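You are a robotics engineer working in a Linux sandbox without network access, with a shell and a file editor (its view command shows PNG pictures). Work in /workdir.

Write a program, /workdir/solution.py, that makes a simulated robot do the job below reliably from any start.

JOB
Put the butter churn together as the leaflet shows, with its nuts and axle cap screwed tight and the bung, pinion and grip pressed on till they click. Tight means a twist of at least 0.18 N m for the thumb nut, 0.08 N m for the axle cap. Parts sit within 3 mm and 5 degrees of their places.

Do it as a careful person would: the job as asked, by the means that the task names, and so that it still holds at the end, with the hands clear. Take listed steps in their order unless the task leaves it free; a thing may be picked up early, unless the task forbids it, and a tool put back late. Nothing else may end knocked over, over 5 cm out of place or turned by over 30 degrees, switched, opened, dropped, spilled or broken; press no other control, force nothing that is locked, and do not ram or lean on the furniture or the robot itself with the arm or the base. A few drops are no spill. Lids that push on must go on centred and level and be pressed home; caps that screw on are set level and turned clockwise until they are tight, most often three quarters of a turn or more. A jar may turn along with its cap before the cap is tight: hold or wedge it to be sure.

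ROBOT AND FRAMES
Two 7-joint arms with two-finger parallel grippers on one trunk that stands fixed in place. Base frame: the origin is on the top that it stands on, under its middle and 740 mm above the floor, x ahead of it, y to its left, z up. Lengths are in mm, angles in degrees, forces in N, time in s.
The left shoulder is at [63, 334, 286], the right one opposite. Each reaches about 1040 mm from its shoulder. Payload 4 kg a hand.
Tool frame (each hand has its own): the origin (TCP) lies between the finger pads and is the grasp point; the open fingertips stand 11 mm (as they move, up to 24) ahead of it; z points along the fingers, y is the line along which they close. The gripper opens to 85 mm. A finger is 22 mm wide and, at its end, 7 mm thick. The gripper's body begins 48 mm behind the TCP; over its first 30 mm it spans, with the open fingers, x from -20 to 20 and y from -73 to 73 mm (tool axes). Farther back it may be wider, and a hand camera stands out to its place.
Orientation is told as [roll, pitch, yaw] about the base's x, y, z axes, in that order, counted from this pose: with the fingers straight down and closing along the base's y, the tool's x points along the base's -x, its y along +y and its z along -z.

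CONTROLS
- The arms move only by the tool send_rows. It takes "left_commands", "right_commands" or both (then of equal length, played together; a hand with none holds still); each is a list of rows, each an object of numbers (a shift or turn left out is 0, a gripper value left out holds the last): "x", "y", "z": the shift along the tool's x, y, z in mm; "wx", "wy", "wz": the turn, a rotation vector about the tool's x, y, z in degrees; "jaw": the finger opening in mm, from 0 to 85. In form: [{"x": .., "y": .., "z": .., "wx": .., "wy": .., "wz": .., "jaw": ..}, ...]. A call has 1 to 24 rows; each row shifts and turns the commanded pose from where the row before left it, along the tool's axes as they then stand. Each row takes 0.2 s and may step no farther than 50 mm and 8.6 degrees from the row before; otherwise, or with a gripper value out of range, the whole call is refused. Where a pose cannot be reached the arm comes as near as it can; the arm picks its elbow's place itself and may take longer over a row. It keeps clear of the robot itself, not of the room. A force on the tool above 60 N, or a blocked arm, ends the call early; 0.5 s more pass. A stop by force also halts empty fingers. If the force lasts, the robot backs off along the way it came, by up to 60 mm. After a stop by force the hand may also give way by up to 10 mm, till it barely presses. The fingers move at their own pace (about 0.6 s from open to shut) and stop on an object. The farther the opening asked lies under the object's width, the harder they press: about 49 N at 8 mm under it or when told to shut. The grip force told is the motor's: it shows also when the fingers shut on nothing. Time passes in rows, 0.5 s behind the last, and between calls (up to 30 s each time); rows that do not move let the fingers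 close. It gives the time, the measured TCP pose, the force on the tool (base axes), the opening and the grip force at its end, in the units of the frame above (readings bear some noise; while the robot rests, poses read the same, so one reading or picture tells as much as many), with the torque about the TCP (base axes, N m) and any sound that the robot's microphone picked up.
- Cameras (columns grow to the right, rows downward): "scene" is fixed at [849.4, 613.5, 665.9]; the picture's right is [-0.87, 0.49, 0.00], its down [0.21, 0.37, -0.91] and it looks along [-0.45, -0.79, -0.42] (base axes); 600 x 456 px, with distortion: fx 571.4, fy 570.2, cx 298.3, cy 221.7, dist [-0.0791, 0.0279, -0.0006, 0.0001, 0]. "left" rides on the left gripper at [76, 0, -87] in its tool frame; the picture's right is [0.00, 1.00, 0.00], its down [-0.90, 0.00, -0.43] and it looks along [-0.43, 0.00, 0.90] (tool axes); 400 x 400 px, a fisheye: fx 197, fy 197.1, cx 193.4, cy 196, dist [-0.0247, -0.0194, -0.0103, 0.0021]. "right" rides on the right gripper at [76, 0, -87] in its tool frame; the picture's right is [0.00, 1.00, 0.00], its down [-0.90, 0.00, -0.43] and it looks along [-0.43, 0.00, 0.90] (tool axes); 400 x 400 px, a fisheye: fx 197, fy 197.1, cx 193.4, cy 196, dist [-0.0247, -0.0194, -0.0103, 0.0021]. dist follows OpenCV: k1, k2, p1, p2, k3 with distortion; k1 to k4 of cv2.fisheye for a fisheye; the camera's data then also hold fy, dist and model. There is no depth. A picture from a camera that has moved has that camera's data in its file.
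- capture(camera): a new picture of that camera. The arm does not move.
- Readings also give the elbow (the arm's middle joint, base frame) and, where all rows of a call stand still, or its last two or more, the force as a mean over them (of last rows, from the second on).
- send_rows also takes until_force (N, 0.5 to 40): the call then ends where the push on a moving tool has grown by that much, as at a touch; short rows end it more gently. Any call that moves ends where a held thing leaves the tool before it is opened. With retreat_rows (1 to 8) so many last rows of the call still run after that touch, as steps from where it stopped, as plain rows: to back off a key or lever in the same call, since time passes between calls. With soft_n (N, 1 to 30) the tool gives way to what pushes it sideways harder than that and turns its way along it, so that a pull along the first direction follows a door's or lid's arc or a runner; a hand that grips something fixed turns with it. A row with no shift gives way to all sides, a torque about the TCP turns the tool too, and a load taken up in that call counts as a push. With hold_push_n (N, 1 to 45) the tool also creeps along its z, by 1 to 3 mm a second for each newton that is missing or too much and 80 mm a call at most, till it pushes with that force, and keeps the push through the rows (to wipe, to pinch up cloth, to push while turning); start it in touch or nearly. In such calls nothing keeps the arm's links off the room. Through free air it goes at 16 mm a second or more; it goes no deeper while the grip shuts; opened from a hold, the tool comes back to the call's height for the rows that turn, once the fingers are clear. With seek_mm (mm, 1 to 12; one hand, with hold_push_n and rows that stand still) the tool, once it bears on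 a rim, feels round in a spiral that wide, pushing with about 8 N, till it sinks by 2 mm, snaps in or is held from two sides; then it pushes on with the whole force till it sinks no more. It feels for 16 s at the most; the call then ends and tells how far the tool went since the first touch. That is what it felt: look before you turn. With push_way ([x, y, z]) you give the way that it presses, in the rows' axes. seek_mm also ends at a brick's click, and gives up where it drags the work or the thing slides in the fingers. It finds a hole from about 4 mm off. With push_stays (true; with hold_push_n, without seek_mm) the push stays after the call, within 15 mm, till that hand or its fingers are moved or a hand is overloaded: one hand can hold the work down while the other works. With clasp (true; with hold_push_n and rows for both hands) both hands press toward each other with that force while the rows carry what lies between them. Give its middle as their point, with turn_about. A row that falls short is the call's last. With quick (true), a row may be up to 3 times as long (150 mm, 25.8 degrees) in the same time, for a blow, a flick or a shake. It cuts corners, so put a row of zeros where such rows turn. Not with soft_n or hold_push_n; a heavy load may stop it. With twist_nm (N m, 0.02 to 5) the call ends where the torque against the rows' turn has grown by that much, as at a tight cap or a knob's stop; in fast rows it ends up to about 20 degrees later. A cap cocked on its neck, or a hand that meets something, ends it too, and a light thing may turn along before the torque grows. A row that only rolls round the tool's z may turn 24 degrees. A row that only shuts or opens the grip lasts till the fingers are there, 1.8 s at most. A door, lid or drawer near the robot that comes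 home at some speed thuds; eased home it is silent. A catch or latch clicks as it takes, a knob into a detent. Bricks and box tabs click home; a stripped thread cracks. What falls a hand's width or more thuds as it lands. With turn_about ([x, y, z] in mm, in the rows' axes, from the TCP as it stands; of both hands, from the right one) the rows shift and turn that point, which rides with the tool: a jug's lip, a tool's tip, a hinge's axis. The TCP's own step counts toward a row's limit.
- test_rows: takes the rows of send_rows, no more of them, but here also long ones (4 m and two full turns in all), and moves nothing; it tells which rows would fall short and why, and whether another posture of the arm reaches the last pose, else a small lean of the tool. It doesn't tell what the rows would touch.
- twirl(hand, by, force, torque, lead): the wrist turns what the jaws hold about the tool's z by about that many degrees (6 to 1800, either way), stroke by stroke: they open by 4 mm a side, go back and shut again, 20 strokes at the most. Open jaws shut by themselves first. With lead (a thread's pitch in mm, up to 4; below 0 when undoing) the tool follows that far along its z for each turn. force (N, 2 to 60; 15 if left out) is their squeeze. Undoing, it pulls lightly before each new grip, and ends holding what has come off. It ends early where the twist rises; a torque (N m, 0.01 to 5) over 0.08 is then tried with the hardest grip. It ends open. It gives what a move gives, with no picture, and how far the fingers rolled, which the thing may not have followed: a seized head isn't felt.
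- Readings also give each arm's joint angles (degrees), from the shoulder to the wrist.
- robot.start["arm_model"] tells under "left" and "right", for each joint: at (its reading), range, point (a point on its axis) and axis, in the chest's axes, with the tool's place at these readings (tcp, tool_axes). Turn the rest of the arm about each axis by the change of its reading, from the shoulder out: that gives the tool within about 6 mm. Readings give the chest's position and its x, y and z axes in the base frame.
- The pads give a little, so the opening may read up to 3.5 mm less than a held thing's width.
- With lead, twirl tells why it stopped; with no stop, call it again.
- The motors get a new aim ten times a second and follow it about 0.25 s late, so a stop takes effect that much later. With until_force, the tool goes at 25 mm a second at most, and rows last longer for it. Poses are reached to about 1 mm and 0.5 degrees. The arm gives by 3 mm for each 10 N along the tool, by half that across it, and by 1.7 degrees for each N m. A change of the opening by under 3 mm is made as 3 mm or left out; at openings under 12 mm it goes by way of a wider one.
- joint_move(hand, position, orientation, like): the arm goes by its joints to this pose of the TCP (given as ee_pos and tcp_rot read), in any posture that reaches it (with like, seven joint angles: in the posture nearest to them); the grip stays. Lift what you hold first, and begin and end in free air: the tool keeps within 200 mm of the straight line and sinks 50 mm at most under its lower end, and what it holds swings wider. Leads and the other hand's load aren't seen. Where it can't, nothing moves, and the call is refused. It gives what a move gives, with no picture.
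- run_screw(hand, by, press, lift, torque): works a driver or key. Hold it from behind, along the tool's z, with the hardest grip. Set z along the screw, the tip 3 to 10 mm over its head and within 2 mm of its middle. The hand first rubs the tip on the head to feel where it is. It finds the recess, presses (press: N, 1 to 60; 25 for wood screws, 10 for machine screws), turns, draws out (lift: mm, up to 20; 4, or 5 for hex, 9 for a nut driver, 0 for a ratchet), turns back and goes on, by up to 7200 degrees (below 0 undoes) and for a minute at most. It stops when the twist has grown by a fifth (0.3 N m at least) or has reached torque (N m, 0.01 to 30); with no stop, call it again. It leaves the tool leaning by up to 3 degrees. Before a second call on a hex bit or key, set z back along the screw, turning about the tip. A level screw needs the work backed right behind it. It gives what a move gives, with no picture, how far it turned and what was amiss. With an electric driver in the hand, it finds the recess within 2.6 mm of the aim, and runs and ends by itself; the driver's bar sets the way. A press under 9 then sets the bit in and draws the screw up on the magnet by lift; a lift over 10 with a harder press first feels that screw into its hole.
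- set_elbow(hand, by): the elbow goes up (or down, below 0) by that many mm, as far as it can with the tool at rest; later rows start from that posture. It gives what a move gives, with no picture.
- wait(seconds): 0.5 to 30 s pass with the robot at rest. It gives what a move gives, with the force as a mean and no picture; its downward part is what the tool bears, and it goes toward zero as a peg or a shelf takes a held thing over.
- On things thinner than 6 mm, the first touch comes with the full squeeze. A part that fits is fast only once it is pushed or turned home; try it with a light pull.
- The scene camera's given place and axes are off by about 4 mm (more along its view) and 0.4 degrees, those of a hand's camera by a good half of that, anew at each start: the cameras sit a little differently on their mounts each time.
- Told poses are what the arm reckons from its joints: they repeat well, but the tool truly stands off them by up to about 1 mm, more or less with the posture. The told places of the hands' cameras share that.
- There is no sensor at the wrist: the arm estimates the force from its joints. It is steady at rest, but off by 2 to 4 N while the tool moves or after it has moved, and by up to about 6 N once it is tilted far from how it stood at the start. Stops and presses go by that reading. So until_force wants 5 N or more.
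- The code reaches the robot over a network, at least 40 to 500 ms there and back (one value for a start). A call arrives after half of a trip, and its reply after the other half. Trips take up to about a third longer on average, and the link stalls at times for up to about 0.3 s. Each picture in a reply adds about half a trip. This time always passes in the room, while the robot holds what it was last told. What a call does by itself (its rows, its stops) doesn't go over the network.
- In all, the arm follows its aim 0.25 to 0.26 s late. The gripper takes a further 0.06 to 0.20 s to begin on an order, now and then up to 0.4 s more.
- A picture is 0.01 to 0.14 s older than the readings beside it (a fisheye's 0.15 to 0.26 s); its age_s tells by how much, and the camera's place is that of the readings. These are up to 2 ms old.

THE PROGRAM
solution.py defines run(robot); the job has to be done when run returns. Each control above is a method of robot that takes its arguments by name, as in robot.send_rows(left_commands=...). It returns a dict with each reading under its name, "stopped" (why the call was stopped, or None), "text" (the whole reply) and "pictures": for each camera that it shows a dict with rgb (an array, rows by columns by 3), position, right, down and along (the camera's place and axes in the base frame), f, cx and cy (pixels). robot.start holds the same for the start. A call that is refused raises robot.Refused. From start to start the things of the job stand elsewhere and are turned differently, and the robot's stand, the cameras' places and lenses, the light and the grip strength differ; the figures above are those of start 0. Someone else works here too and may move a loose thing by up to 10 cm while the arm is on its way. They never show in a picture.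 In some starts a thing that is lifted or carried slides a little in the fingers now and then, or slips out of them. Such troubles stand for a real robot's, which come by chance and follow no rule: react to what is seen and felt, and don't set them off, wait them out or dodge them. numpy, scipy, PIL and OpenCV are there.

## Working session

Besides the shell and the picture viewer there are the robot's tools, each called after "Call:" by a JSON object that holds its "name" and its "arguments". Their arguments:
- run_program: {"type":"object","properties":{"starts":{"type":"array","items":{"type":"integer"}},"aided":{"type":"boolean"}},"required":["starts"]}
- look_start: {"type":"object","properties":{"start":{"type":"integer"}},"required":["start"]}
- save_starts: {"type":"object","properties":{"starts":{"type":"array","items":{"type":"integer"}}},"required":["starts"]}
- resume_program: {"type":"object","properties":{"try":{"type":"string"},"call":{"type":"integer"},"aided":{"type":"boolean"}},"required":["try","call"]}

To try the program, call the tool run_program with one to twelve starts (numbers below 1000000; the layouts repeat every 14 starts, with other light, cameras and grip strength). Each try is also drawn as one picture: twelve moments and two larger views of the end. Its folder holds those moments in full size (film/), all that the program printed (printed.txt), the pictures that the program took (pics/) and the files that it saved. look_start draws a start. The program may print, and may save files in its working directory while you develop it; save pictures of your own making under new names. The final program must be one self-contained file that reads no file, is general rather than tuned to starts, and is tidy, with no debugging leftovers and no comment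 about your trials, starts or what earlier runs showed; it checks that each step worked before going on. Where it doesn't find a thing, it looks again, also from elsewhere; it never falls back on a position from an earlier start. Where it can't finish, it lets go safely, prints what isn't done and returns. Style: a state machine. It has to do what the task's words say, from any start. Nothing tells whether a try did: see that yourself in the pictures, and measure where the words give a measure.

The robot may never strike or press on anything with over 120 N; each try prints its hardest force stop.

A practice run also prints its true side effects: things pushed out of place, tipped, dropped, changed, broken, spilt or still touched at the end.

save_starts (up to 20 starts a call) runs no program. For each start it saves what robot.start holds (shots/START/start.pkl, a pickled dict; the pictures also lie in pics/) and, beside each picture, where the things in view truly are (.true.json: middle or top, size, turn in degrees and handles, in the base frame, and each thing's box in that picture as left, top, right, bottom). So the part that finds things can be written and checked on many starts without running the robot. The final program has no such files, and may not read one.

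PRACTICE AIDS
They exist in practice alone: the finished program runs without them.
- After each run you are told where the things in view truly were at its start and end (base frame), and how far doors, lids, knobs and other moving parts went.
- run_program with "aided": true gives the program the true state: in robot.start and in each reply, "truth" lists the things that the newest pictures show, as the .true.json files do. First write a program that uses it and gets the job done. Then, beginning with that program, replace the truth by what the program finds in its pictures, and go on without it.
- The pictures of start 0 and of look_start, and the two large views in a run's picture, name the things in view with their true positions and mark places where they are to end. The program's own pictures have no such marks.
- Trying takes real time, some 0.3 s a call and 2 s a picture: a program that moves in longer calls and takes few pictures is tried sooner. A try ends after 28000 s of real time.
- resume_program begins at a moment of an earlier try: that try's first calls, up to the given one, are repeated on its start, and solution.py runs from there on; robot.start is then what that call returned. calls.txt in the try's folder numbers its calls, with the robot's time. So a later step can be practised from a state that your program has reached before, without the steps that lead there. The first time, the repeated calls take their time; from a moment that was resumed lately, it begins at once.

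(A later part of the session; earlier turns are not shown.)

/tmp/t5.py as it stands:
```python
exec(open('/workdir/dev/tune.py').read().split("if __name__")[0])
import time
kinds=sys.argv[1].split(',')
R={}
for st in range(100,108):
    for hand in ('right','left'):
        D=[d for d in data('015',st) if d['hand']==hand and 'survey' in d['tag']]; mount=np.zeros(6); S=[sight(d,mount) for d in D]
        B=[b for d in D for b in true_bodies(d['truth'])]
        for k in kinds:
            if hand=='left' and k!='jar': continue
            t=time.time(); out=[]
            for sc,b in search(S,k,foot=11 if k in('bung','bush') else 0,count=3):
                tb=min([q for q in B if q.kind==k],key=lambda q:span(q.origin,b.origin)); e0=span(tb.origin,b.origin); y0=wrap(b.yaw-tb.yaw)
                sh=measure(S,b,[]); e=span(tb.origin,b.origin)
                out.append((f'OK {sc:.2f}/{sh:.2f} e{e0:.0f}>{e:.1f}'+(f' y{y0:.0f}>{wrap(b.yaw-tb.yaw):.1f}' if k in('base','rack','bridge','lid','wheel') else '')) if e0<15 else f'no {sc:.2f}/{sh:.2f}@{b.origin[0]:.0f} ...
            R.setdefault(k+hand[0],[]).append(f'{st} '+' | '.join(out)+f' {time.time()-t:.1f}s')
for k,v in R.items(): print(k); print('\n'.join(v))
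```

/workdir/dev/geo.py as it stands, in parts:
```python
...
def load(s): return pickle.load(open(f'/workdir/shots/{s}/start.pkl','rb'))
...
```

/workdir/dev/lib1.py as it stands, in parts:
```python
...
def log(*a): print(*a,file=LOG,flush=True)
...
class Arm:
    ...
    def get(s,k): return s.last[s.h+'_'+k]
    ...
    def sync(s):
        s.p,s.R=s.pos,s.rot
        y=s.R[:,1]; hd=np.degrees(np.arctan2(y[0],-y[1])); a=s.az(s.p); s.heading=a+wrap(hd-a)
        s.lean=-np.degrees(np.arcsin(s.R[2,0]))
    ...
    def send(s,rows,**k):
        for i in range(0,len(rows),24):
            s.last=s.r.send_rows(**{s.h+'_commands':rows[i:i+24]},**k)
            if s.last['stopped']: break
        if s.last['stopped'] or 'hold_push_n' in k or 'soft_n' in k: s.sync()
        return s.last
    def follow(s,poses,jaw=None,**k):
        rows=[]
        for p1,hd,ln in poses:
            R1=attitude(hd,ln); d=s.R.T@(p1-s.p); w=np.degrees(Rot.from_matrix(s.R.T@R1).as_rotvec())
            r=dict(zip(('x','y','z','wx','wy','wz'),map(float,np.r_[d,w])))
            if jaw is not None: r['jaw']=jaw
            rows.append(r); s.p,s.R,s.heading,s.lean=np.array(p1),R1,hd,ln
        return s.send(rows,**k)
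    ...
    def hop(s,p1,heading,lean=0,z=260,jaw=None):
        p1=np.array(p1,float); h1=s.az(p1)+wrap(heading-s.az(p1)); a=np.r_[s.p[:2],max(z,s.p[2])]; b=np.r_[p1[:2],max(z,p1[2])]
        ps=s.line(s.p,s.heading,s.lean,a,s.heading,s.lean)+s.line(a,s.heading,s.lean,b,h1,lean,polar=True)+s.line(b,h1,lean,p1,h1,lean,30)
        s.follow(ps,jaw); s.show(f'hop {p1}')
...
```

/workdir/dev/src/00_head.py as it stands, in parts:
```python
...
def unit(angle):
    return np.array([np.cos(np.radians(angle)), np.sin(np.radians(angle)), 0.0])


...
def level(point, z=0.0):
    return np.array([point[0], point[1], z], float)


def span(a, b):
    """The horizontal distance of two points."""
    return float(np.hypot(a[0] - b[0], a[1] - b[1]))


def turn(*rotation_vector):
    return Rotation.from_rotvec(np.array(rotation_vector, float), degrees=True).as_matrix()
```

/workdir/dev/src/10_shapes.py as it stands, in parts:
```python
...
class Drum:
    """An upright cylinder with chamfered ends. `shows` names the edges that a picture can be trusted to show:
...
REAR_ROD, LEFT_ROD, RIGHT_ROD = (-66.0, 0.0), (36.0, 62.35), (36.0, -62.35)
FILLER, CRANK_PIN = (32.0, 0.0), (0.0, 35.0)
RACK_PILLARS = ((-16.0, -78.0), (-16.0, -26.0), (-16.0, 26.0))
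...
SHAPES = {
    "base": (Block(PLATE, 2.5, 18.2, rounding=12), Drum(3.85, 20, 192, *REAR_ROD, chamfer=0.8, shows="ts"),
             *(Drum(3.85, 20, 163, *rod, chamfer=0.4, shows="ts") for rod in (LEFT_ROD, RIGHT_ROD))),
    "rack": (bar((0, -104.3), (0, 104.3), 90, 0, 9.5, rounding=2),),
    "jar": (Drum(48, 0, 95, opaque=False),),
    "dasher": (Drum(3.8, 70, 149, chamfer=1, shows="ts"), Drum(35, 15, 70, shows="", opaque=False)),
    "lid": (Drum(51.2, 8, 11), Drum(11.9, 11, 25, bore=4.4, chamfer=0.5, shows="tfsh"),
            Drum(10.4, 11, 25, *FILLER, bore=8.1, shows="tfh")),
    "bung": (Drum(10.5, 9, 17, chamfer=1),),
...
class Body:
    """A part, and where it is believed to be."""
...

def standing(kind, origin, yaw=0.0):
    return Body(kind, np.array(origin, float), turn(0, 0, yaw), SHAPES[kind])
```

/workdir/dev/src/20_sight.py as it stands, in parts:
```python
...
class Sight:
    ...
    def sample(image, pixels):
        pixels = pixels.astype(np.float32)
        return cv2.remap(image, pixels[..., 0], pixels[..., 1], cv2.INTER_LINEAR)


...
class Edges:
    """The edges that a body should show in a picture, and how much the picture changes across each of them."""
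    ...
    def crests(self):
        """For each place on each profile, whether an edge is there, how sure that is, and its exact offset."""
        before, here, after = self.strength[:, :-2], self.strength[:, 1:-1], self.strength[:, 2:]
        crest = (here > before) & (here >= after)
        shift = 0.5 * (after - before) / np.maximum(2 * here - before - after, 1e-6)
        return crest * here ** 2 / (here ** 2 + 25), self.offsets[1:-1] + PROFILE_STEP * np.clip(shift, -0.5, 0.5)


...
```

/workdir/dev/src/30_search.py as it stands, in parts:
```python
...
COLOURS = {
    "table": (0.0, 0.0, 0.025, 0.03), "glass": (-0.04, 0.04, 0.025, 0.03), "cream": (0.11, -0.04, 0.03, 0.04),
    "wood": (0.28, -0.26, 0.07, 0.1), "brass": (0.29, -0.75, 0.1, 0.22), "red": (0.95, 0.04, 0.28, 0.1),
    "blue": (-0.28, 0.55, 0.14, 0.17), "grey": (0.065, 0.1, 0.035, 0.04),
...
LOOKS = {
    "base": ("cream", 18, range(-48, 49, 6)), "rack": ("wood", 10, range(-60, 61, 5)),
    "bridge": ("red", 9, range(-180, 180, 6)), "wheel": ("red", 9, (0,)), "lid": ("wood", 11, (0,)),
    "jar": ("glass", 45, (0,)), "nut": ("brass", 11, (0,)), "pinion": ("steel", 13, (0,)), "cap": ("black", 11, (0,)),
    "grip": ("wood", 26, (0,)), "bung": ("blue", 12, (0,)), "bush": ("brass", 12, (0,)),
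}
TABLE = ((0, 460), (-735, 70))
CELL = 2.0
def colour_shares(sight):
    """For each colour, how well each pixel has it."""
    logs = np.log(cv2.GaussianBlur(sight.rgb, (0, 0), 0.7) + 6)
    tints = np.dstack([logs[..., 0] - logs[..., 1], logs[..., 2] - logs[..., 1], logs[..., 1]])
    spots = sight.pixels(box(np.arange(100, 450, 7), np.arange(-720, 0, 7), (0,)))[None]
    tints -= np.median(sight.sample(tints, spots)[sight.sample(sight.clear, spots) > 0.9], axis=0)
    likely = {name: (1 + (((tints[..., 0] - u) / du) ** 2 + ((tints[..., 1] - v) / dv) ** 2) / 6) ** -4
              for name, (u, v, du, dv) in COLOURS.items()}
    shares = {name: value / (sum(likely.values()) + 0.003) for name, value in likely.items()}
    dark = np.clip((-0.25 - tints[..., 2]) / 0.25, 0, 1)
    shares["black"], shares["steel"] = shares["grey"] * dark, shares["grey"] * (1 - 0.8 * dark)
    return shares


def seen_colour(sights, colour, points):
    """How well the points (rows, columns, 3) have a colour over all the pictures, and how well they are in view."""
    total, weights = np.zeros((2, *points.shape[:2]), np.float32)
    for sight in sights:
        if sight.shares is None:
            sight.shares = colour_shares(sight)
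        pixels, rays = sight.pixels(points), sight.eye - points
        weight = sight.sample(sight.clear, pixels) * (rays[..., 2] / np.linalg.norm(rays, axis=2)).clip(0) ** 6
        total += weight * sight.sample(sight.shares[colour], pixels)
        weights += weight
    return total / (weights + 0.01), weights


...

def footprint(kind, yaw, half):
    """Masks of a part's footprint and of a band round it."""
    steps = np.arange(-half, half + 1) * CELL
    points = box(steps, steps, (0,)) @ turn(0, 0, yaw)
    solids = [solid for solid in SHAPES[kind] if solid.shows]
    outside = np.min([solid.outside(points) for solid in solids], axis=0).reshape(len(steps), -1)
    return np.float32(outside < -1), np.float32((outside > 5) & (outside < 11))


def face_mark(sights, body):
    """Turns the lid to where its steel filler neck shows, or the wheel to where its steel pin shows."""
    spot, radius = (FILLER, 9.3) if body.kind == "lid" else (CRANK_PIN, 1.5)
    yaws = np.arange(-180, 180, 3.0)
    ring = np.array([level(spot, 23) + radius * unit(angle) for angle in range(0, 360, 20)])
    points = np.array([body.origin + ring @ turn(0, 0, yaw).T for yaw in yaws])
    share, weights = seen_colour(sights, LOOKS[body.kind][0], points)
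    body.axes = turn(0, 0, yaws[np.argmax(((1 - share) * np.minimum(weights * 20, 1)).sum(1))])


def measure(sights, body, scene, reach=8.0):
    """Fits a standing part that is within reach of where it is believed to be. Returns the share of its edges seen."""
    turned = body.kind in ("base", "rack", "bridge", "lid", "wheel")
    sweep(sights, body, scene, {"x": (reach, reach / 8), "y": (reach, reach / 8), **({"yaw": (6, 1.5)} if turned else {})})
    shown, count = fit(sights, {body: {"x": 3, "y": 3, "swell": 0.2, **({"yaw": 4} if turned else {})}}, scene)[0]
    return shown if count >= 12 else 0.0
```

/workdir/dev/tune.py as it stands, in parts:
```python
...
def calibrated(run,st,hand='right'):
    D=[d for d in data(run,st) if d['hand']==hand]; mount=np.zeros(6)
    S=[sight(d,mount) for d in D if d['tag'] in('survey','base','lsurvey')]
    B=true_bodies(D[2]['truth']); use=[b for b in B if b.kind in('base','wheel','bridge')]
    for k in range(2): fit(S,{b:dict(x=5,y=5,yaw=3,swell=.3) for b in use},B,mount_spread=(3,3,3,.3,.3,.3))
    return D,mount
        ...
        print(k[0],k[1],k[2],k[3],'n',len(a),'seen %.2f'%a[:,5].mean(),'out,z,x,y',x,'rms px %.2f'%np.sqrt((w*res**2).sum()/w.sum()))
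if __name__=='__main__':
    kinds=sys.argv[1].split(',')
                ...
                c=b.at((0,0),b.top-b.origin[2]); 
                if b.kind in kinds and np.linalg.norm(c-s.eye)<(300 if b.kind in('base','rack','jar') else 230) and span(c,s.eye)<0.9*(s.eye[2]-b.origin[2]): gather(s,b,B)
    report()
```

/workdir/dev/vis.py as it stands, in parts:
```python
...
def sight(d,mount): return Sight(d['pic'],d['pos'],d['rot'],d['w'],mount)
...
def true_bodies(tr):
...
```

View /workdir/pics/m.png

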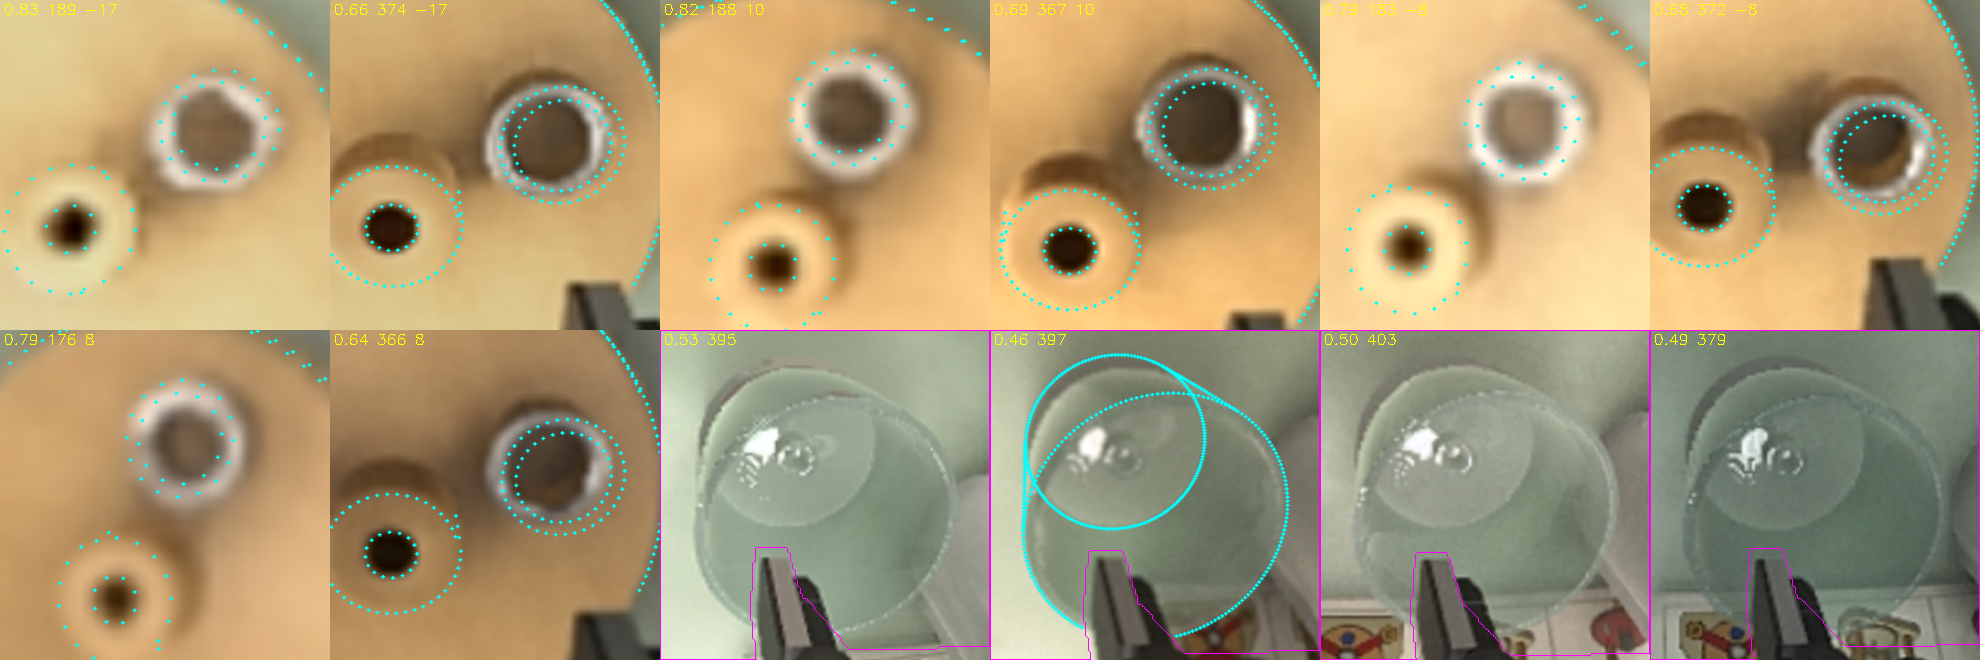

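```bash
cd /workdir; cat > /tmp/t7.py <<'E'
exec(open('/workdir/dev/tune.py').read().split("if __name__")[0])
from scipy.optimize import minimize
obs=[]
for st in range(100,108):
  for hand in('right','left'):
    D,mount=calibrated('015',st,hand)
    for d in D:
        s=sight(d,mount); B=true_bodies(d['truth']); b=[b for b in B if b.kind=='lid']
        if not b or np.linalg.norm(b[0].origin-s.eye)>400 or span(b[0].origin,s.eye)>0.7*s.eye[2]: continue
        b=b[0]; b.solids=b.solids[:2]; fit([s],{b:dict(x=2,y=2)},[]); obs.append((s,b))
print(len(obs))
def cost(p,wd):
    t=0
    for s,b in obs:
        q=Body('l',b.origin,b.axes,(Drum(p[3],11,p[2],p[0],p[1],bore=p[4],shows='tfh'),)); e=Edges(s,q,[],2); su,of=e.crests(); t+=(su*np.exp(-.5*(of/wd)**2)).max(1).mean()*197/np.linalg.norm(b.origin-s.eye)
    return -t
p=np.array([31,0,22,10.4,8.1])
for wd in (1.2,.7):
    r=minimize(cost,p,args=(wd,),method='Nelder-Mead',options=dict(initial_simplex=p+np.vstack([np.zeros(5),np.eye(5)*.7]),xatol=.05,fatol=.005)); p=r.x; print(p,r.fun)
E
python3 /tmp/t7.py
```

```text
48
[30.1  -0.1  19.52 10.84  7.37] -27.514147079501328
[30.06 -0.17 19.76 10.89  7.27] -25.075535984338558
```

```bash
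cd /workdir; python3 - <<'E'
f='dev/src/10_shapes.py'; s=open(f).read()
s=s.replace("FILLER, CRANK_PIN = (32.0, 0.0)","FILLER, CRANK_PIN = (30.0, 0.0)").replace("Drum(10.4, 11, 25, *FILLER, bore=8.1,","Drum(10.9, 11, 19.8, *FILLER, bore=7.3,")
open(f,'w').write(s)
f='dev/src/30_search.py'; s=open(f).read()
s=s.replace('''"table": (0.0, 0.0, 0.025, 0.03), "glass": (-0.04, 0.04, 0.025, 0.03), "cream": (0.11, -0.04, 0.03, 0.04),
    "wood": (0.28, -0.26, 0.07, 0.1),''','''"table": (-0.01, 0.01, 0.03, 0.035), "cream": (0.105, -0.04, 0.035, 0.04), "pale": (0.14, -0.18, 0.05, 0.05),
    "wood": (0.28, -0.26, 0.07, 0.1),''')
s=s.replace('''    "jar": ("glass", 45, (0,)), "nut"''','''    "nut"''')
s=s.replace('''    dark = np.clip''','''    shares["wood"] += shares["pale"]
    dark = np.clip''')
a=s.index('def seen_colour'); b=s.index('def footprint')
s=s[:a]+'''def from_above(sights, points, read):
    """Blends what `read(sight, pixels)` gives for the points (rows, columns, 3), trusting steep views most.
    Also tells how well each point is in view, from 0 to 1."""
    total = weights = 0
    for sight in sights:
        pixels, rays = sight.pixels(points), sight.eye - points
        weight = sight.sample(sight.clear, pixels) * (rays[..., 2] / np.linalg.norm(rays, axis=2)).clip(0) ** 6
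        total, weights = total + weight * read(sight, pixels), weights + weight
    return total / (weights + 0.01), np.minimum(weights * 20, 1)


def ground(area, border, z):
    xs, ys = (np.arange(low - border * CELL, high + border * CELL, CELL) for low, high in area)
    return box(xs, ys, (z,)).reshape(len(xs), len(ys), 3)


def peaks(scores, border, count=4):
    found = np.argwhere((scores == ndimage.maximum_filter(scores, 11))[border:-border, border:-border]) + border
    return sorted(map(tuple, found), key=lambda peak: -scores[peak])[:count]


def search(sights, kind, area=TABLE, foot=0.0):
    """The places in an area where a part's colour has the part's shape, as (score, body), best first."""
    if kind == "jar":
        return search_jar(sights, area)
    colour, height, yaws = LOOKS[kind]
    for sight in sights:
        sight.shares = sight.shares or colour_shares(sight)
    border = int((radius_of(kind) + 12) / CELL)
    points = ground(area, border, foot + height)
    share, known = from_above(sights, points, lambda sight, pixels: sight.sample(sight.shares[colour], pixels))
    scores = []
    for yaw in yaws:
        inner, outer = (cv2.filter2D(share * known, -1, mask) / cv2.filter2D(known, -1, mask).clip(0.6 * mask.sum())
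                        for mask in footprint(kind, yaw, border))
        scores.append(inner - outer)
    best, choice = np.max(scores, axis=0), np.argmax(scores, axis=0)
    found = [(best[peak], standing(kind, level(points[peak], foot), yaws[choice[peak]])) for peak in peaks(best, border)]
    if kind in ("lid", "wheel"):
        for _, body in found:
            face_mark(sights, body)
    return found


def search_jar(sights, area):
    """The glass has little colour, so this looks for the circle of its rim."""
    def edge_ways(sight, pixels):
        tones = cv2.GaussianBlur(sight.sample(sight.tones, pixels), (0, 0), 0.8)
        slope = (np.gradient(tones, axis=0) + 1j * np.gradient(tones, axis=1)) ** 2
        return slope.sum(2) / (abs(slope).sum(2) + 4)

    rim = SHAPES["jar"][0]
    border = int((rim.radius + 6) / CELL)
    points = ground(area, border, rim.high)
    ways, _ = from_above(sights, points, edge_ways)
    steps = np.arange(-border, border + 1) * CELL
    offsets = steps[:, None] + 1j * steps
    ring = np.exp(-0.5 * ((abs(offsets) - rim.radius + 1) / 2) ** 2)
    ring = ring * np.exp(2j * np.angle(offsets)) / ring.sum()
    scores = 2 * (cv2.filter2D(ways.real, -1, ring.real) + cv2.filter2D(ways.imag, -1, ring.imag))
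    return [(scores[peak], standing("jar", level(points[peak]))) for peak in peaks(scores, border)]


'''+s[b:]
a=s.index('def face_mark'); b=s.index('def measure')
s=s[:a]+'''def face_mark(sights, body):
    """Turns the lid to where its filler neck shows, or the wheel to where its crank pin shows."""
    def roughness(sight, pixels):
        return np.linalg.norm(np.gradient(sight.sample(sight.tones, pixels), axis=1), axis=2)

    mark = body.solids[2]
    spokes = np.array([level((mark.x, mark.y), mark.high) + (mark.radius + step) * unit(angle)
                       for angle in range(0, 360, 30) for step in np.arange(-5, 2.1)])
    yaws = np.arange(-180, 180, 3.0)
    points = np.array([body.origin + spokes @ turn(0, 0, yaw).T for yaw in yaws]).reshape(12 * len(yaws), -1, 3)
    rough, _ = from_above(sights, points, roughness)
    body.axes = turn(0, 0, yaws[np.argmax(np.sqrt(rough.sum(1)).reshape(len(yaws), -1).sum(1))])


'''+s[b:]
open(f,'w').write(s)
f='dev/src/10_shapes.py'; s=open(f).read()
s=s.replace('''def standing(''','''def radius_of(kind):
    """The radius of a circle about a part's origin that holds all of it."""
    return max(np.hypot(solid.x, solid.y) + solid.radius if isinstance(solid, Drum)
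               else np.linalg.norm(solid.corners, axis=1).max() for solid in SHAPES[kind])


def standing(''')
open(f,'w').write(s)
f='/tmp/t5.py'; s=open(f).read(); s=s.replace(",count=3):",")[:2]:"); open(f,'w').write(s)
f='dev/tune.py'; s=open(f).read(); s=s.replace("('base','rack','jar')","('base','rack','jar','bung','bush')"); open(f,'w').write(s)
E
python3 /tmp/t5.py base,rack,wheel,lid,jar,grip; python3 dev/tune.py bung,bush
```

```text
baser
100 OK 0.68/0.55 e2>1.4 y0>0.2 | no 0.09/0.12@230,-110 1.1s
101 OK 0.77/0.53 e2>1.8 y-1>0.6 | no 0.06/0.13@179,-99 1.1s
102 OK 0.61/0.41 e3>4.2 y-1>0.2 | no 0.38/0.16@201,-417 1.0s
103 OK 0.77/0.55 e2>1.2 y0>-0.4 | no 0.05/0.24@320,64 0.9s
104 OK 0.71/0.61 e2>2.4 y2>-0.1 | no 0.06/0.16@177,-88 1.0s
105 OK 0.75/0.67 e1>1.5 y2>0.7 | no 0.06/0.12@356,-635 0.9s
106 OK 0.80/0.54 e2>1.8 y0>-0.1 | no 0.06/0.19@151,-730 0.8s
107 OK 0.70/0.64 e0>1.0 y0>0.2 | no 0.41/0.17@198,-419 0.9s
rackr
100 OK 0.59/0.64 e3>2.3 y-1>0.3 | no 0.47/0.41@117,-601 1.2s
101 OK 0.54/0.52 e4>1.2 y1>0.3 | no 0.37/0.23@183,-152 1.2s
102 OK 0.50/0.60 e6>3.6 y1>-0.5 | no 0.40/0.21@311,-48 1.1s
103 OK 0.55/0.59 e5>3.6 y3>0.3 | no 0.37/0.23@218,-41 1.3s
104 OK 0.57/0.67 e6>4.8 y-1>-0.4 | no 0.37/0.32@181,-26 1.1s
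105 OK 0.51/0.69 e4>1.6 y-2>0.2 | no 0.38/0.30@192,-23 1.2s
106 OK 0.57/0.60 e2>1.7 y-2>-0.5 | no 0.37/0.15@150,-31 1.0s
107 OK 0.59/0.62 e3>1.4 y1>0.5 | no 0.40/0.20@294,-53 1.0s
wheelr
100 OK 0.89/0.60 e2>2.8 y3>1.6 | no 0.25/0.21@283,-604 0.2s
101 OK 0.90/0.50 e3>2.5 y3>2.3 | no 0.22/0.21@252,-653 0.2s
102 OK 0.84/0.49 e5>5.1 y4>1.4 | no 0.25/0.25@353,-643 0.2s
103 OK 0.93/0.62 e1>1.0 y6>1.1 | no 0.24/0.20@244,-638 0.3s
104 OK 0.92/0.58 e1>1.2 y3>1.6 | no 0.24/0.25@273,-639 0.3s
105 OK 0.92/0.63 e1>1.8 y0>0.9 | no 0.26/0.23@342,-636 0.2s
106 OK 0.92/0.60 e2>1.3 y3>1.6 | no 0.25/0.18@285,-607 0.2s
107 OK 0.91/0.55 e2>1.7 y1>1.3 | no 0.25/0.20@290,-642 0.2s
lidr
100 OK 0.81/0.67 e4>3.9 y0>-2.9 | no 0.51/0.29@126,-573 0.3s
101 OK 0.83/0.66 e3>1.8 y-1>-3.6 | no 0.44/0.29@54,-509 0.3s
102 OK 0.72/0.61 e6>5.2 y-1>-1.1 | no 0.41/0.31@63,-560 0.3s
103 OK 0.85/0.70 e1>1.6 y2>-2.3 | no 0.50/0.32@102,-572 0.3s
104 OK 0.84/0.72 e2>2.3 y-4>-4.9 | no 0.49/0.34@110,-572 0.3s
105 OK 0.84/0.80 e2>1.5 y-1>-1.8 | no 0.39/0.27@56,-554 0.3s
106 OK 0.81/0.72 e2>0.6 y4>-2.9 | no 0.45/0.22@143,-515 0.2s
107 OK 0.86/0.74 e1>1.3 y0>-3.4 | no 0.52/0.27@100,-575 0.2s
jarr
100 OK 1.32/0.49 e4>4.4 | no 1.00/0.20@252,-117 0.2s
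101 OK 1.09/0.38 e4>3.9 | no 0.83/0.17@223,-104 0.2s
102 OK 1.18/0.39 e5>4.7 | no 0.92/0.24@286,-98 0.2s
103 OK 1.22/0.43 e1>2.3 | no 0.97/0.17@241,-103 0.2s
104 OK 0.96/0.43 e4>2.4 | no 0.92/0.20@209,-102 0.2s
105 OK 1.15/0.38 e4>2.2 | no 1.12/0.20@228,-99 0.2s
106 no 1.09/0.17@197,-59 | no 0.86/0.26@30,-4 0.2s
107 OK 1.07/0.32 e3>2.3 | no 0.99/0.19@264,-112 0.2s
gripr
100 OK 0.83/0.59 e4>4.2 | no 0.54/0.37@333,-5 0.1s
101 OK 0.85/0.65 e2>2.1 | no 0.53/0.41@333,-11 0.1s
102 OK 0.75/0.46 e5>4.8 | no 0.53/0.38@334,-4 0.1s
103 OK 0.86/0.62 e1>2.0 | no 0.52/0.46@331,-10 0.1s
104 OK 0.82/0.68 e1>0.6 | no 0.53/0.43@333,-8 0.1s
105 OK 0.85/0.76 e3>1.7 | no 0.52/0.41@334,-9 0.1s
106 OK 0.80/0.70 e1>0.4 | no 0.53/0.46@332,38 0.1s
107 OK 0.85/0.76 e3>2.2 | no 0.53/0.42@334,-8 0.1s
jarl
100 OK 1.47/0.61 e2>1.9 | no 1.09/0.19@253,-228 0.2s
101 OK 1.26/0.51 e2>1.8 | no 1.05/0.17@199,-98 0.2s
102 OK 1.23/0.46 e3>4.2 | no 1.15/0.21@276,-100 0.2s
103 OK 1.31/0.52 e3>2.2 | no 1.00/0.31@216,-97 0.2s
104 OK 1.09/0.50 e4>2.0 | no 1.01/0.31@232,-336 0.2s
105 OK 1.38/0.54 e4>3.6 | no 1.05/0.28@236,-339 0.2s
106 no 1.08/0.30@229,-306 | OK 0.98/0.52 e4>3.7 0.1s
107 OK 1.20/0.51 e3>1.3 | no 1.13/0.28@241,-352 0.2s
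bung 0 b 0 n 226 seen 0.93 out,z,x,y [-0.33  0.63] rms px 0.27
bung 0 f 0 n 144 seen 0.68 out,z,x,y [ 0.98 -1.1 ] rms px 0.42
bung 0 s 0 n 26 seen 0.98 out,z,x,y [-0.13 -0.  ] rms px 0.14
bung 0 t 0 n 238 seen 0.98 out,z,x,y [-0.18  0.41] rms px 0.14
bush 0 b 0 n 221 seen 0.79 out,z,x,y [-0.4   1.09] rms px 0.55
bush 0 f 0 n 188 seen 0.91 out,z,x,y [0.14 0.12] rms px 0.31
bush 0 h 0 n 159 seen 0.87 out,z,x,y [ 0.74 -0.5 ] rms px 0.23
bush 0 s 0 n 32 seen 0.85 out,z,x,y [-0.03  0.  ] rms px 0.45
bush 0 t 0 n 225 seen 0.80 out,z,x,y [-0.18 -0.45] rms px 0.44
```

```bash
cd /workdir; cat dev/lib1.py > solution.py; cat >> solution.py <<'E'
np.set_printoptions(precision=2)
def run(robot):
    L=Arm(robot,'left'); R=Arm(robot,'right')
    L.hop([330,130,330],-35,z=330); R.last=L.last; R.sync()
    pics=[]
    rng=np.random.default_rng(1)
    for gain,pause in ((0,0),(1,0),(1,2),(0.6,0),(1,0),(1,2),(0.6,0)):
        p=np.array([250,-380,235.])+rng.uniform(-20,20,3)*[1,1,0]
        R.hop([300,-480,300],-30,z=290); R.sync(); R.hop(p,0,z=290)
        if len(pics)<2: pics.append([robot.capture(camera='right')['pictures']['right']]); R.send([{}]); pics[-1].append(robot.capture(camera='right')['pictures']['right']); R.send([{}]*3); pics[-1].append(robot.capture(camera='right')['pictures']['right'])
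        out=[]
        for i in range(7):
            e=p-R.pos; out.append(e); R.follow([(R.p+gain*e,R.heading,R.lean)]*(1+pause))
        log('gain',gain,'pause',pause,*[f'{x:.1f},{y:.1f},{z:.1f} ' for x,y,z in out])
        out=[]; p0=R.pos
        for i in range(6): R.follow([(R.p-[0,0,k],R.heading,R.lean) for k in (2,4)]); out.append(R.pos-p0+[0,0,4*(i+1)])
        log('   down',*[f'{x:.1f},{y:.1f},{z:.1f} ' for x,y,z in out])
    pickle.dump(pics,open('lag.pkl','wb'))
E
```

```text
(no output)
```

Call:
{"name": "run_program", "arguments": {"starts": [100,103], "aided": true}}

```text
start 100: the program ran to its end; ended at 131 s after 116 calls; force stops 0; side effects: none; picture: runs/016_start100/film.png
truly, at the start (base frame, mm): churn base middle [210.0, -395.0, 96.0], turned 90.0 degrees; churn jar middle [94.0, -204.0, 48.0], turned 63.0 degrees; paddle dasher middle [132.0, -561.0, 85.0], turned 111.0 degrees; churn lid middle [246.0, -104.0, 13.0], turned 93.0 degrees; pillar middle [55.0, -698.0, 70.0], turned 66.0 degrees; pillar middle [76.0, -650.0, 70.0], turned 66.0 degrees; pillar middle [97.0, -603.0, 70.0], turned 66.0 degrees; gear bridge middle [295.0, -607.0, 10.0], turned 79.0 degrees; bearing bush middle [104.0, -691.0, 20.0], turned 66.0 degrees; gear wheel middle [246.0, -236.0, 12.0], turned 84.0 degrees; filler bung middle [125.0, -643.0, 20.0], turned 66.0 degrees; thumb nut middle [361.0, -487.0, 7.0], turned 80.0 degrees; thumb nut middle [381.0, -416.0, 7.0], turned 91.0 degrees; pinion middle [350.0, -361.0, 12.0], turned 111.0 degrees; axle cap middle [424.0, -318.0, 10.0], turned 129.0 degrees; crank grip middle [371.0, -218.0, 20.0], turned 77.0 degrees
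truly, at the end (base frame, mm): churn base middle [210.0, -395.0, 96.0], turned 90.0 degrees; churn jar middle [94.0, -204.0, 48.0], turned 63.0 degrees; paddle dasher middle [132.0, -561.0, 85.0], turned 111.0 degrees; churn lid middle [246.0, -104.0, 13.0], turned 93.0 degrees; pillar middle [55.0, -698.0, 70.0], turned 66.0 degrees; pillar middle [76.0, -650.0, 70.0], turned 66.0 degrees; pillar middle [97.0, -603.0, 70.0], turned 66.0 degrees; gear bridge middle [295.0, -607.0, 10.0], turned 79.0 degrees; bearing bush middle [104.0, -691.0, 20.0], turned 66.0 degrees; gear wheel middle [246.0, -236.0, 12.0], turned 84.0 degrees; filler bung middle [125.0, -643.0, 20.0], turned 66.0 degrees; thumb nut middle [361.0, -487.0, 7.0], turned 80.0 degrees; thumb nut middle [381.0, -416.0, 7.0], turned 91.0 degrees; pinion middle [350.0, -361.0, 12.0], turned 111.0 degrees; axle cap middle [424.0, -318.0, 10.0], turned 129.0 degrees; crank grip middle [371.0, -218.0, 20.0], turned 77.0 degrees

start 103: the program ran to its end; ended at 146 s after 116 calls; force stops 0; side effects: none; picture: runs/016_start103/film.png
truly, at the start (base frame, mm): churn base middle [210.0, -395.0, 96.0], turned 90.0 degrees; churn jar middle [81.0, -206.0, 48.0], turned 87.0 degrees; paddle dasher middle [109.0, -558.0, 85.0], turned 122.0 degrees; churn lid middle [215.0, -98.0, 13.0], turned 100.0 degrees; pillar middle [61.0, -707.0, 70.0], turned 77.0 degrees; pillar middle [72.0, -656.0, 70.0], turned 77.0 degrees; pillar middle [83.0, -605.0, 70.0], turned 77.0 degrees; gear bridge middle [262.0, -644.0, 10.0], turned 95.0 degrees; bearing bush middle [107.0, -690.0, 20.0], turned 77.0 degrees; gear wheel middle [288.0, -234.0, 12.0], turned 93.0 degrees; filler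 bung middle [119.0, -640.0, 20.0], turned 77.0 degrees; thumb nut middle [322.0, -525.0, 7.0], turned 87.0 degrees; thumb nut middle [326.0, -356.0, 7.0], turned 64.0 degrees; pinion middle [427.0, -414.0, 12.0], turned 83.0 degrees; axle cap middle [417.0, -327.0, 10.0], turned 103.0 degrees; crank grip middle [369.0, -252.0, 20.0], turned 78.0 degrees
truly, at the end (base frame, mm): churn base middle [210.0, -395.0, 96.0], turned 90.0 degrees; churn jar middle [81.0, -206.0, 48.0], turned 87.0 degrees; paddle dasher middle [109.0, -558.0, 85.0], turned 122.0 degrees; churn lid middle [215.0, -98.0, 13.0], turned 100.0 degrees; pillar middle [61.0, -707.0, 70.0], turned 77.0 degrees; pillar middle [72.0, -656.0, 70.0], turned 77.0 degrees; pillar middle [83.0, -605.0, 70.0], turned 77.0 degrees; gear bridge middle [262.0, -644.0, 10.0], turned 95.0 degrees; bearing bush middle [107.0, -690.0, 20.0], turned 77.0 degrees; gear wheel middle [288.0, -234.0, 12.0], turned 93.0 degrees; filler bung middle [119.0, -640.0, 20.0], turned 77.0 degrees; thumb nut middle [322.0, -525.0, 7.0], turned 87.0 degrees; thumb nut middle [326.0, -356.0, 7.0], turned 64.0 degrees; pinion middle [427.0, -414.0, 12.0], turned 83.0 degrees; axle cap middle [417.0, -327.0, 10.0], turned 103.0 degrees; crank grip middle [369.0, -252.0, 20.0], turned 78.0 degrees
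```

```bash
cd /workdir; grep -hv hop runs/016_start100/log.txt; grep -hv hop runs/016_start103/log.txt | head -8; python3 - <<'E'
import pickle,cv2,numpy as np
for s in (100,103):
    for P in pickle.load(open(f'/workdir/runs/016_start{s}/lag.pkl','rb')):
        g=[cv2.cvtColor(p['rgb'],cv2.COLOR_RGB2GRAY)[40:210,80:320].astype(np.float32) for p in P]
        for k in (0,1):
            M=cv2.findTransformECC(g[2],g[k],np.eye(2,3,dtype=np.float32),cv2.MOTION_AFFINE,(3,50,1e-6))[1]
            print(s,k,(M@[120,85,1]-[120,85]).round(2),'scale %.4f'%np.sqrt(np.linalg.det(M[:,:2])),(P[k]['position']-P[2]['position']).round(2),P[k].get('age_s'))
E
```

```text
gain 0 pause 0 -0.0,0.1,0.0  -0.0,0.1,0.0  -0.0,0.1,0.0  -0.0,0.1,0.0  -0.0,0.1,0.0  -0.0,0.1,0.0  -0.0,0.1,0.0 
   down 0.1,-0.1,0.0  0.2,0.1,0.0  -0.1,0.2,0.2  0.4,0.0,0.4  -0.2,0.2,0.0  0.3,0.2,0.4 
gain 1 pause 0 0.0,0.1,-1.0  -0.1,0.2,0.6  -0.2,0.2,0.4  -0.1,-0.9,-0.6  -0.1,0.2,0.5  -0.1,0.2,-0.5  0.0,0.2,-0.3 
   down -0.1,0.5,0.1  -0.3,0.4,0.1  -0.3,0.2,0.5  -0.3,0.5,0.3  0.1,0.4,0.3  -0.3,0.6,0.3 
gain 1 pause 2 -0.1,-0.7,0.1  -0.3,-0.4,-0.3  0.3,1.1,-0.4  -0.3,-0.4,-0.3  -0.3,-0.3,0.7  0.9,-0.0,-0.3  -0.3,-0.4,-0.3 
   down -0.5,-0.1,0.3  -0.7,0.1,0.1  -0.3,0.0,0.1  -0.5,0.2,0.5  -0.1,0.1,0.8  -0.3,0.1,0.2 
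gain 0.6 pause 0 -0.3,-0.2,-0.1  -0.5,0.0,-0.5  -0.5,0.0,-0.6  0.1,0.2,0.2  0.0,0.1,0.2  0.0,0.1,0.2  0.2,-0.7,0.2 
   down 0.3,-0.2,0.3  0.2,-0.3,0.3  0.3,-0.1,0.2  0.4,-0.3,0.6  0.1,-0.2,0.4  -0.3,-0.1,0.5 
gain 1 pause 0 0.7,-0.9,0.2  -0.7,0.1,-0.2  0.3,0.4,-0.3  0.2,0.4,-0.3  -0.6,-0.7,-0.1  0.3,0.3,-0.1  0.2,0.2,-0.1 
   down -0.2,0.0,-0.3  0.2,0.3,-0.5  -0.1,0.1,-0.1  -0.1,0.1,0.0  -0.3,0.0,0.0  0.2,0.1,0.0 
gain 1 pause 2 0.2,-0.7,-0.3  -0.2,0.1,-0.3  -0.2,0.1,-0.3  -0.2,0.2,0.9  0.1,-0.8,-0.1  -0.3,0.4,0.0  0.8,0.3,0.1 
   down 0.1,0.3,0.6  0.4,0.7,0.7  0.0,0.8,0.4  0.5,0.8,0.4  0.6,1.0,0.3  0.0,0.7,0.2 
gain 0.6 pause 0 0.6,-1.0,0.0  0.3,0.4,-0.1  0.4,0.4,0.0  -0.7,-0.0,-0.2  -0.7,-0.0,-0.2  0.3,0.3,0.0  0.2,0.3,0.0 
   down 0.3,-0.1,0.0  0.2,0.1,0.0  0.6,0.1,0.3  0.1,0.0,0.3  0.5,0.1,0.4  0.8,0.0,0.5 
gain 0 pause 0 -0.3,-0.3,1.4  -0.3,-0.3,1.4  -0.3,-0.4,1.4  -0.3,-0.4,1.4  -0.3,-0.4,1.4  -0.3,-0.4,1.4  -0.3,-0.4,1.4 
   down 0.3,-0.2,0.4  0.2,-0.2,0.7  0.1,-0.3,0.1  0.1,-0.9,0.4  0.4,-0.5,0.4  -0.2,-0.1,0.4 
gain 1 pause 0 -0.4,-0.5,0.1  0.4,0.3,0.3  -0.3,-0.6,0.2  0.4,0.5,-0.9  -0.5,-0.4,0.7  -0.2,0.1,-0.5  -0.4,0.1,0.6 
   down -0.7,0.4,-0.1  -0.7,0.6,-0.1  -0.7,0.9,-0.3  -0.9,0.9,0.0  -0.3,0.9,0.0  -0.4,0.8,-0.1 
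gain 1 pause 2 0.6,-0.7,-0.5  -0.6,-0.0,0.5  0.1,0.8,-0.4  0.5,-0.7,0.4  -0.7,-0.1,-0.6  0.2,0.7,0.6  -0.4,0.1,-0.4 
   down 0.3,-0.1,-0.1  0.1,-0.6,-0.7  0.4,-0.5,-0.4  0.0,-0.2,-0.5  -0.6,-0.6,-0.5  -0.2,-0.3,-0.9 
gain 0.6 pause 0 1.0,-0.6,-0.7  -0.3,0.2,-1.0  0.0,0.2,0.3  -0.1,0.2,0.2  -0.1,0.2,0.2  -0.1,0.2,0.2  -0.1,0.2,0.2 
   down -0.4,0.4,0.3  -0.2,0.3,0.7  -0.5,0.9,0.8  -0.3,0.5,0.4  0.1,0.7,0.7  0.0,0.6,0.3 
100 0 [ 0.   -0.36] scale 1.0026 [ 0.1 -0.1 -0.3] 0.164
100 1 [0.   0.01] scale 1.0000 [0. 0. 0.] 0.188
100 0 [ 0.15 -0.45] scale 1.0019 [-0.1  0.  -0.2] 0.183
100 1 [0.02 0.07] scale 0.9998 [0.  0.  0.1] 0.165
103 0 [-0.07 -0.02] scale 0.9998 [-0.1  0.  -0.1] 0.214
103 1 [ 0.   -0.01] scale 1.0000 [ 0.  -0.1  0. ] 0.24
103 0 [ 0.12 -0.14] scale 1.0011 [-0.1  0.1 -0.2] 0.232
103 1 [-0.01  0.01] scale 1.0000 [0. 0. 0.] 0.222
```

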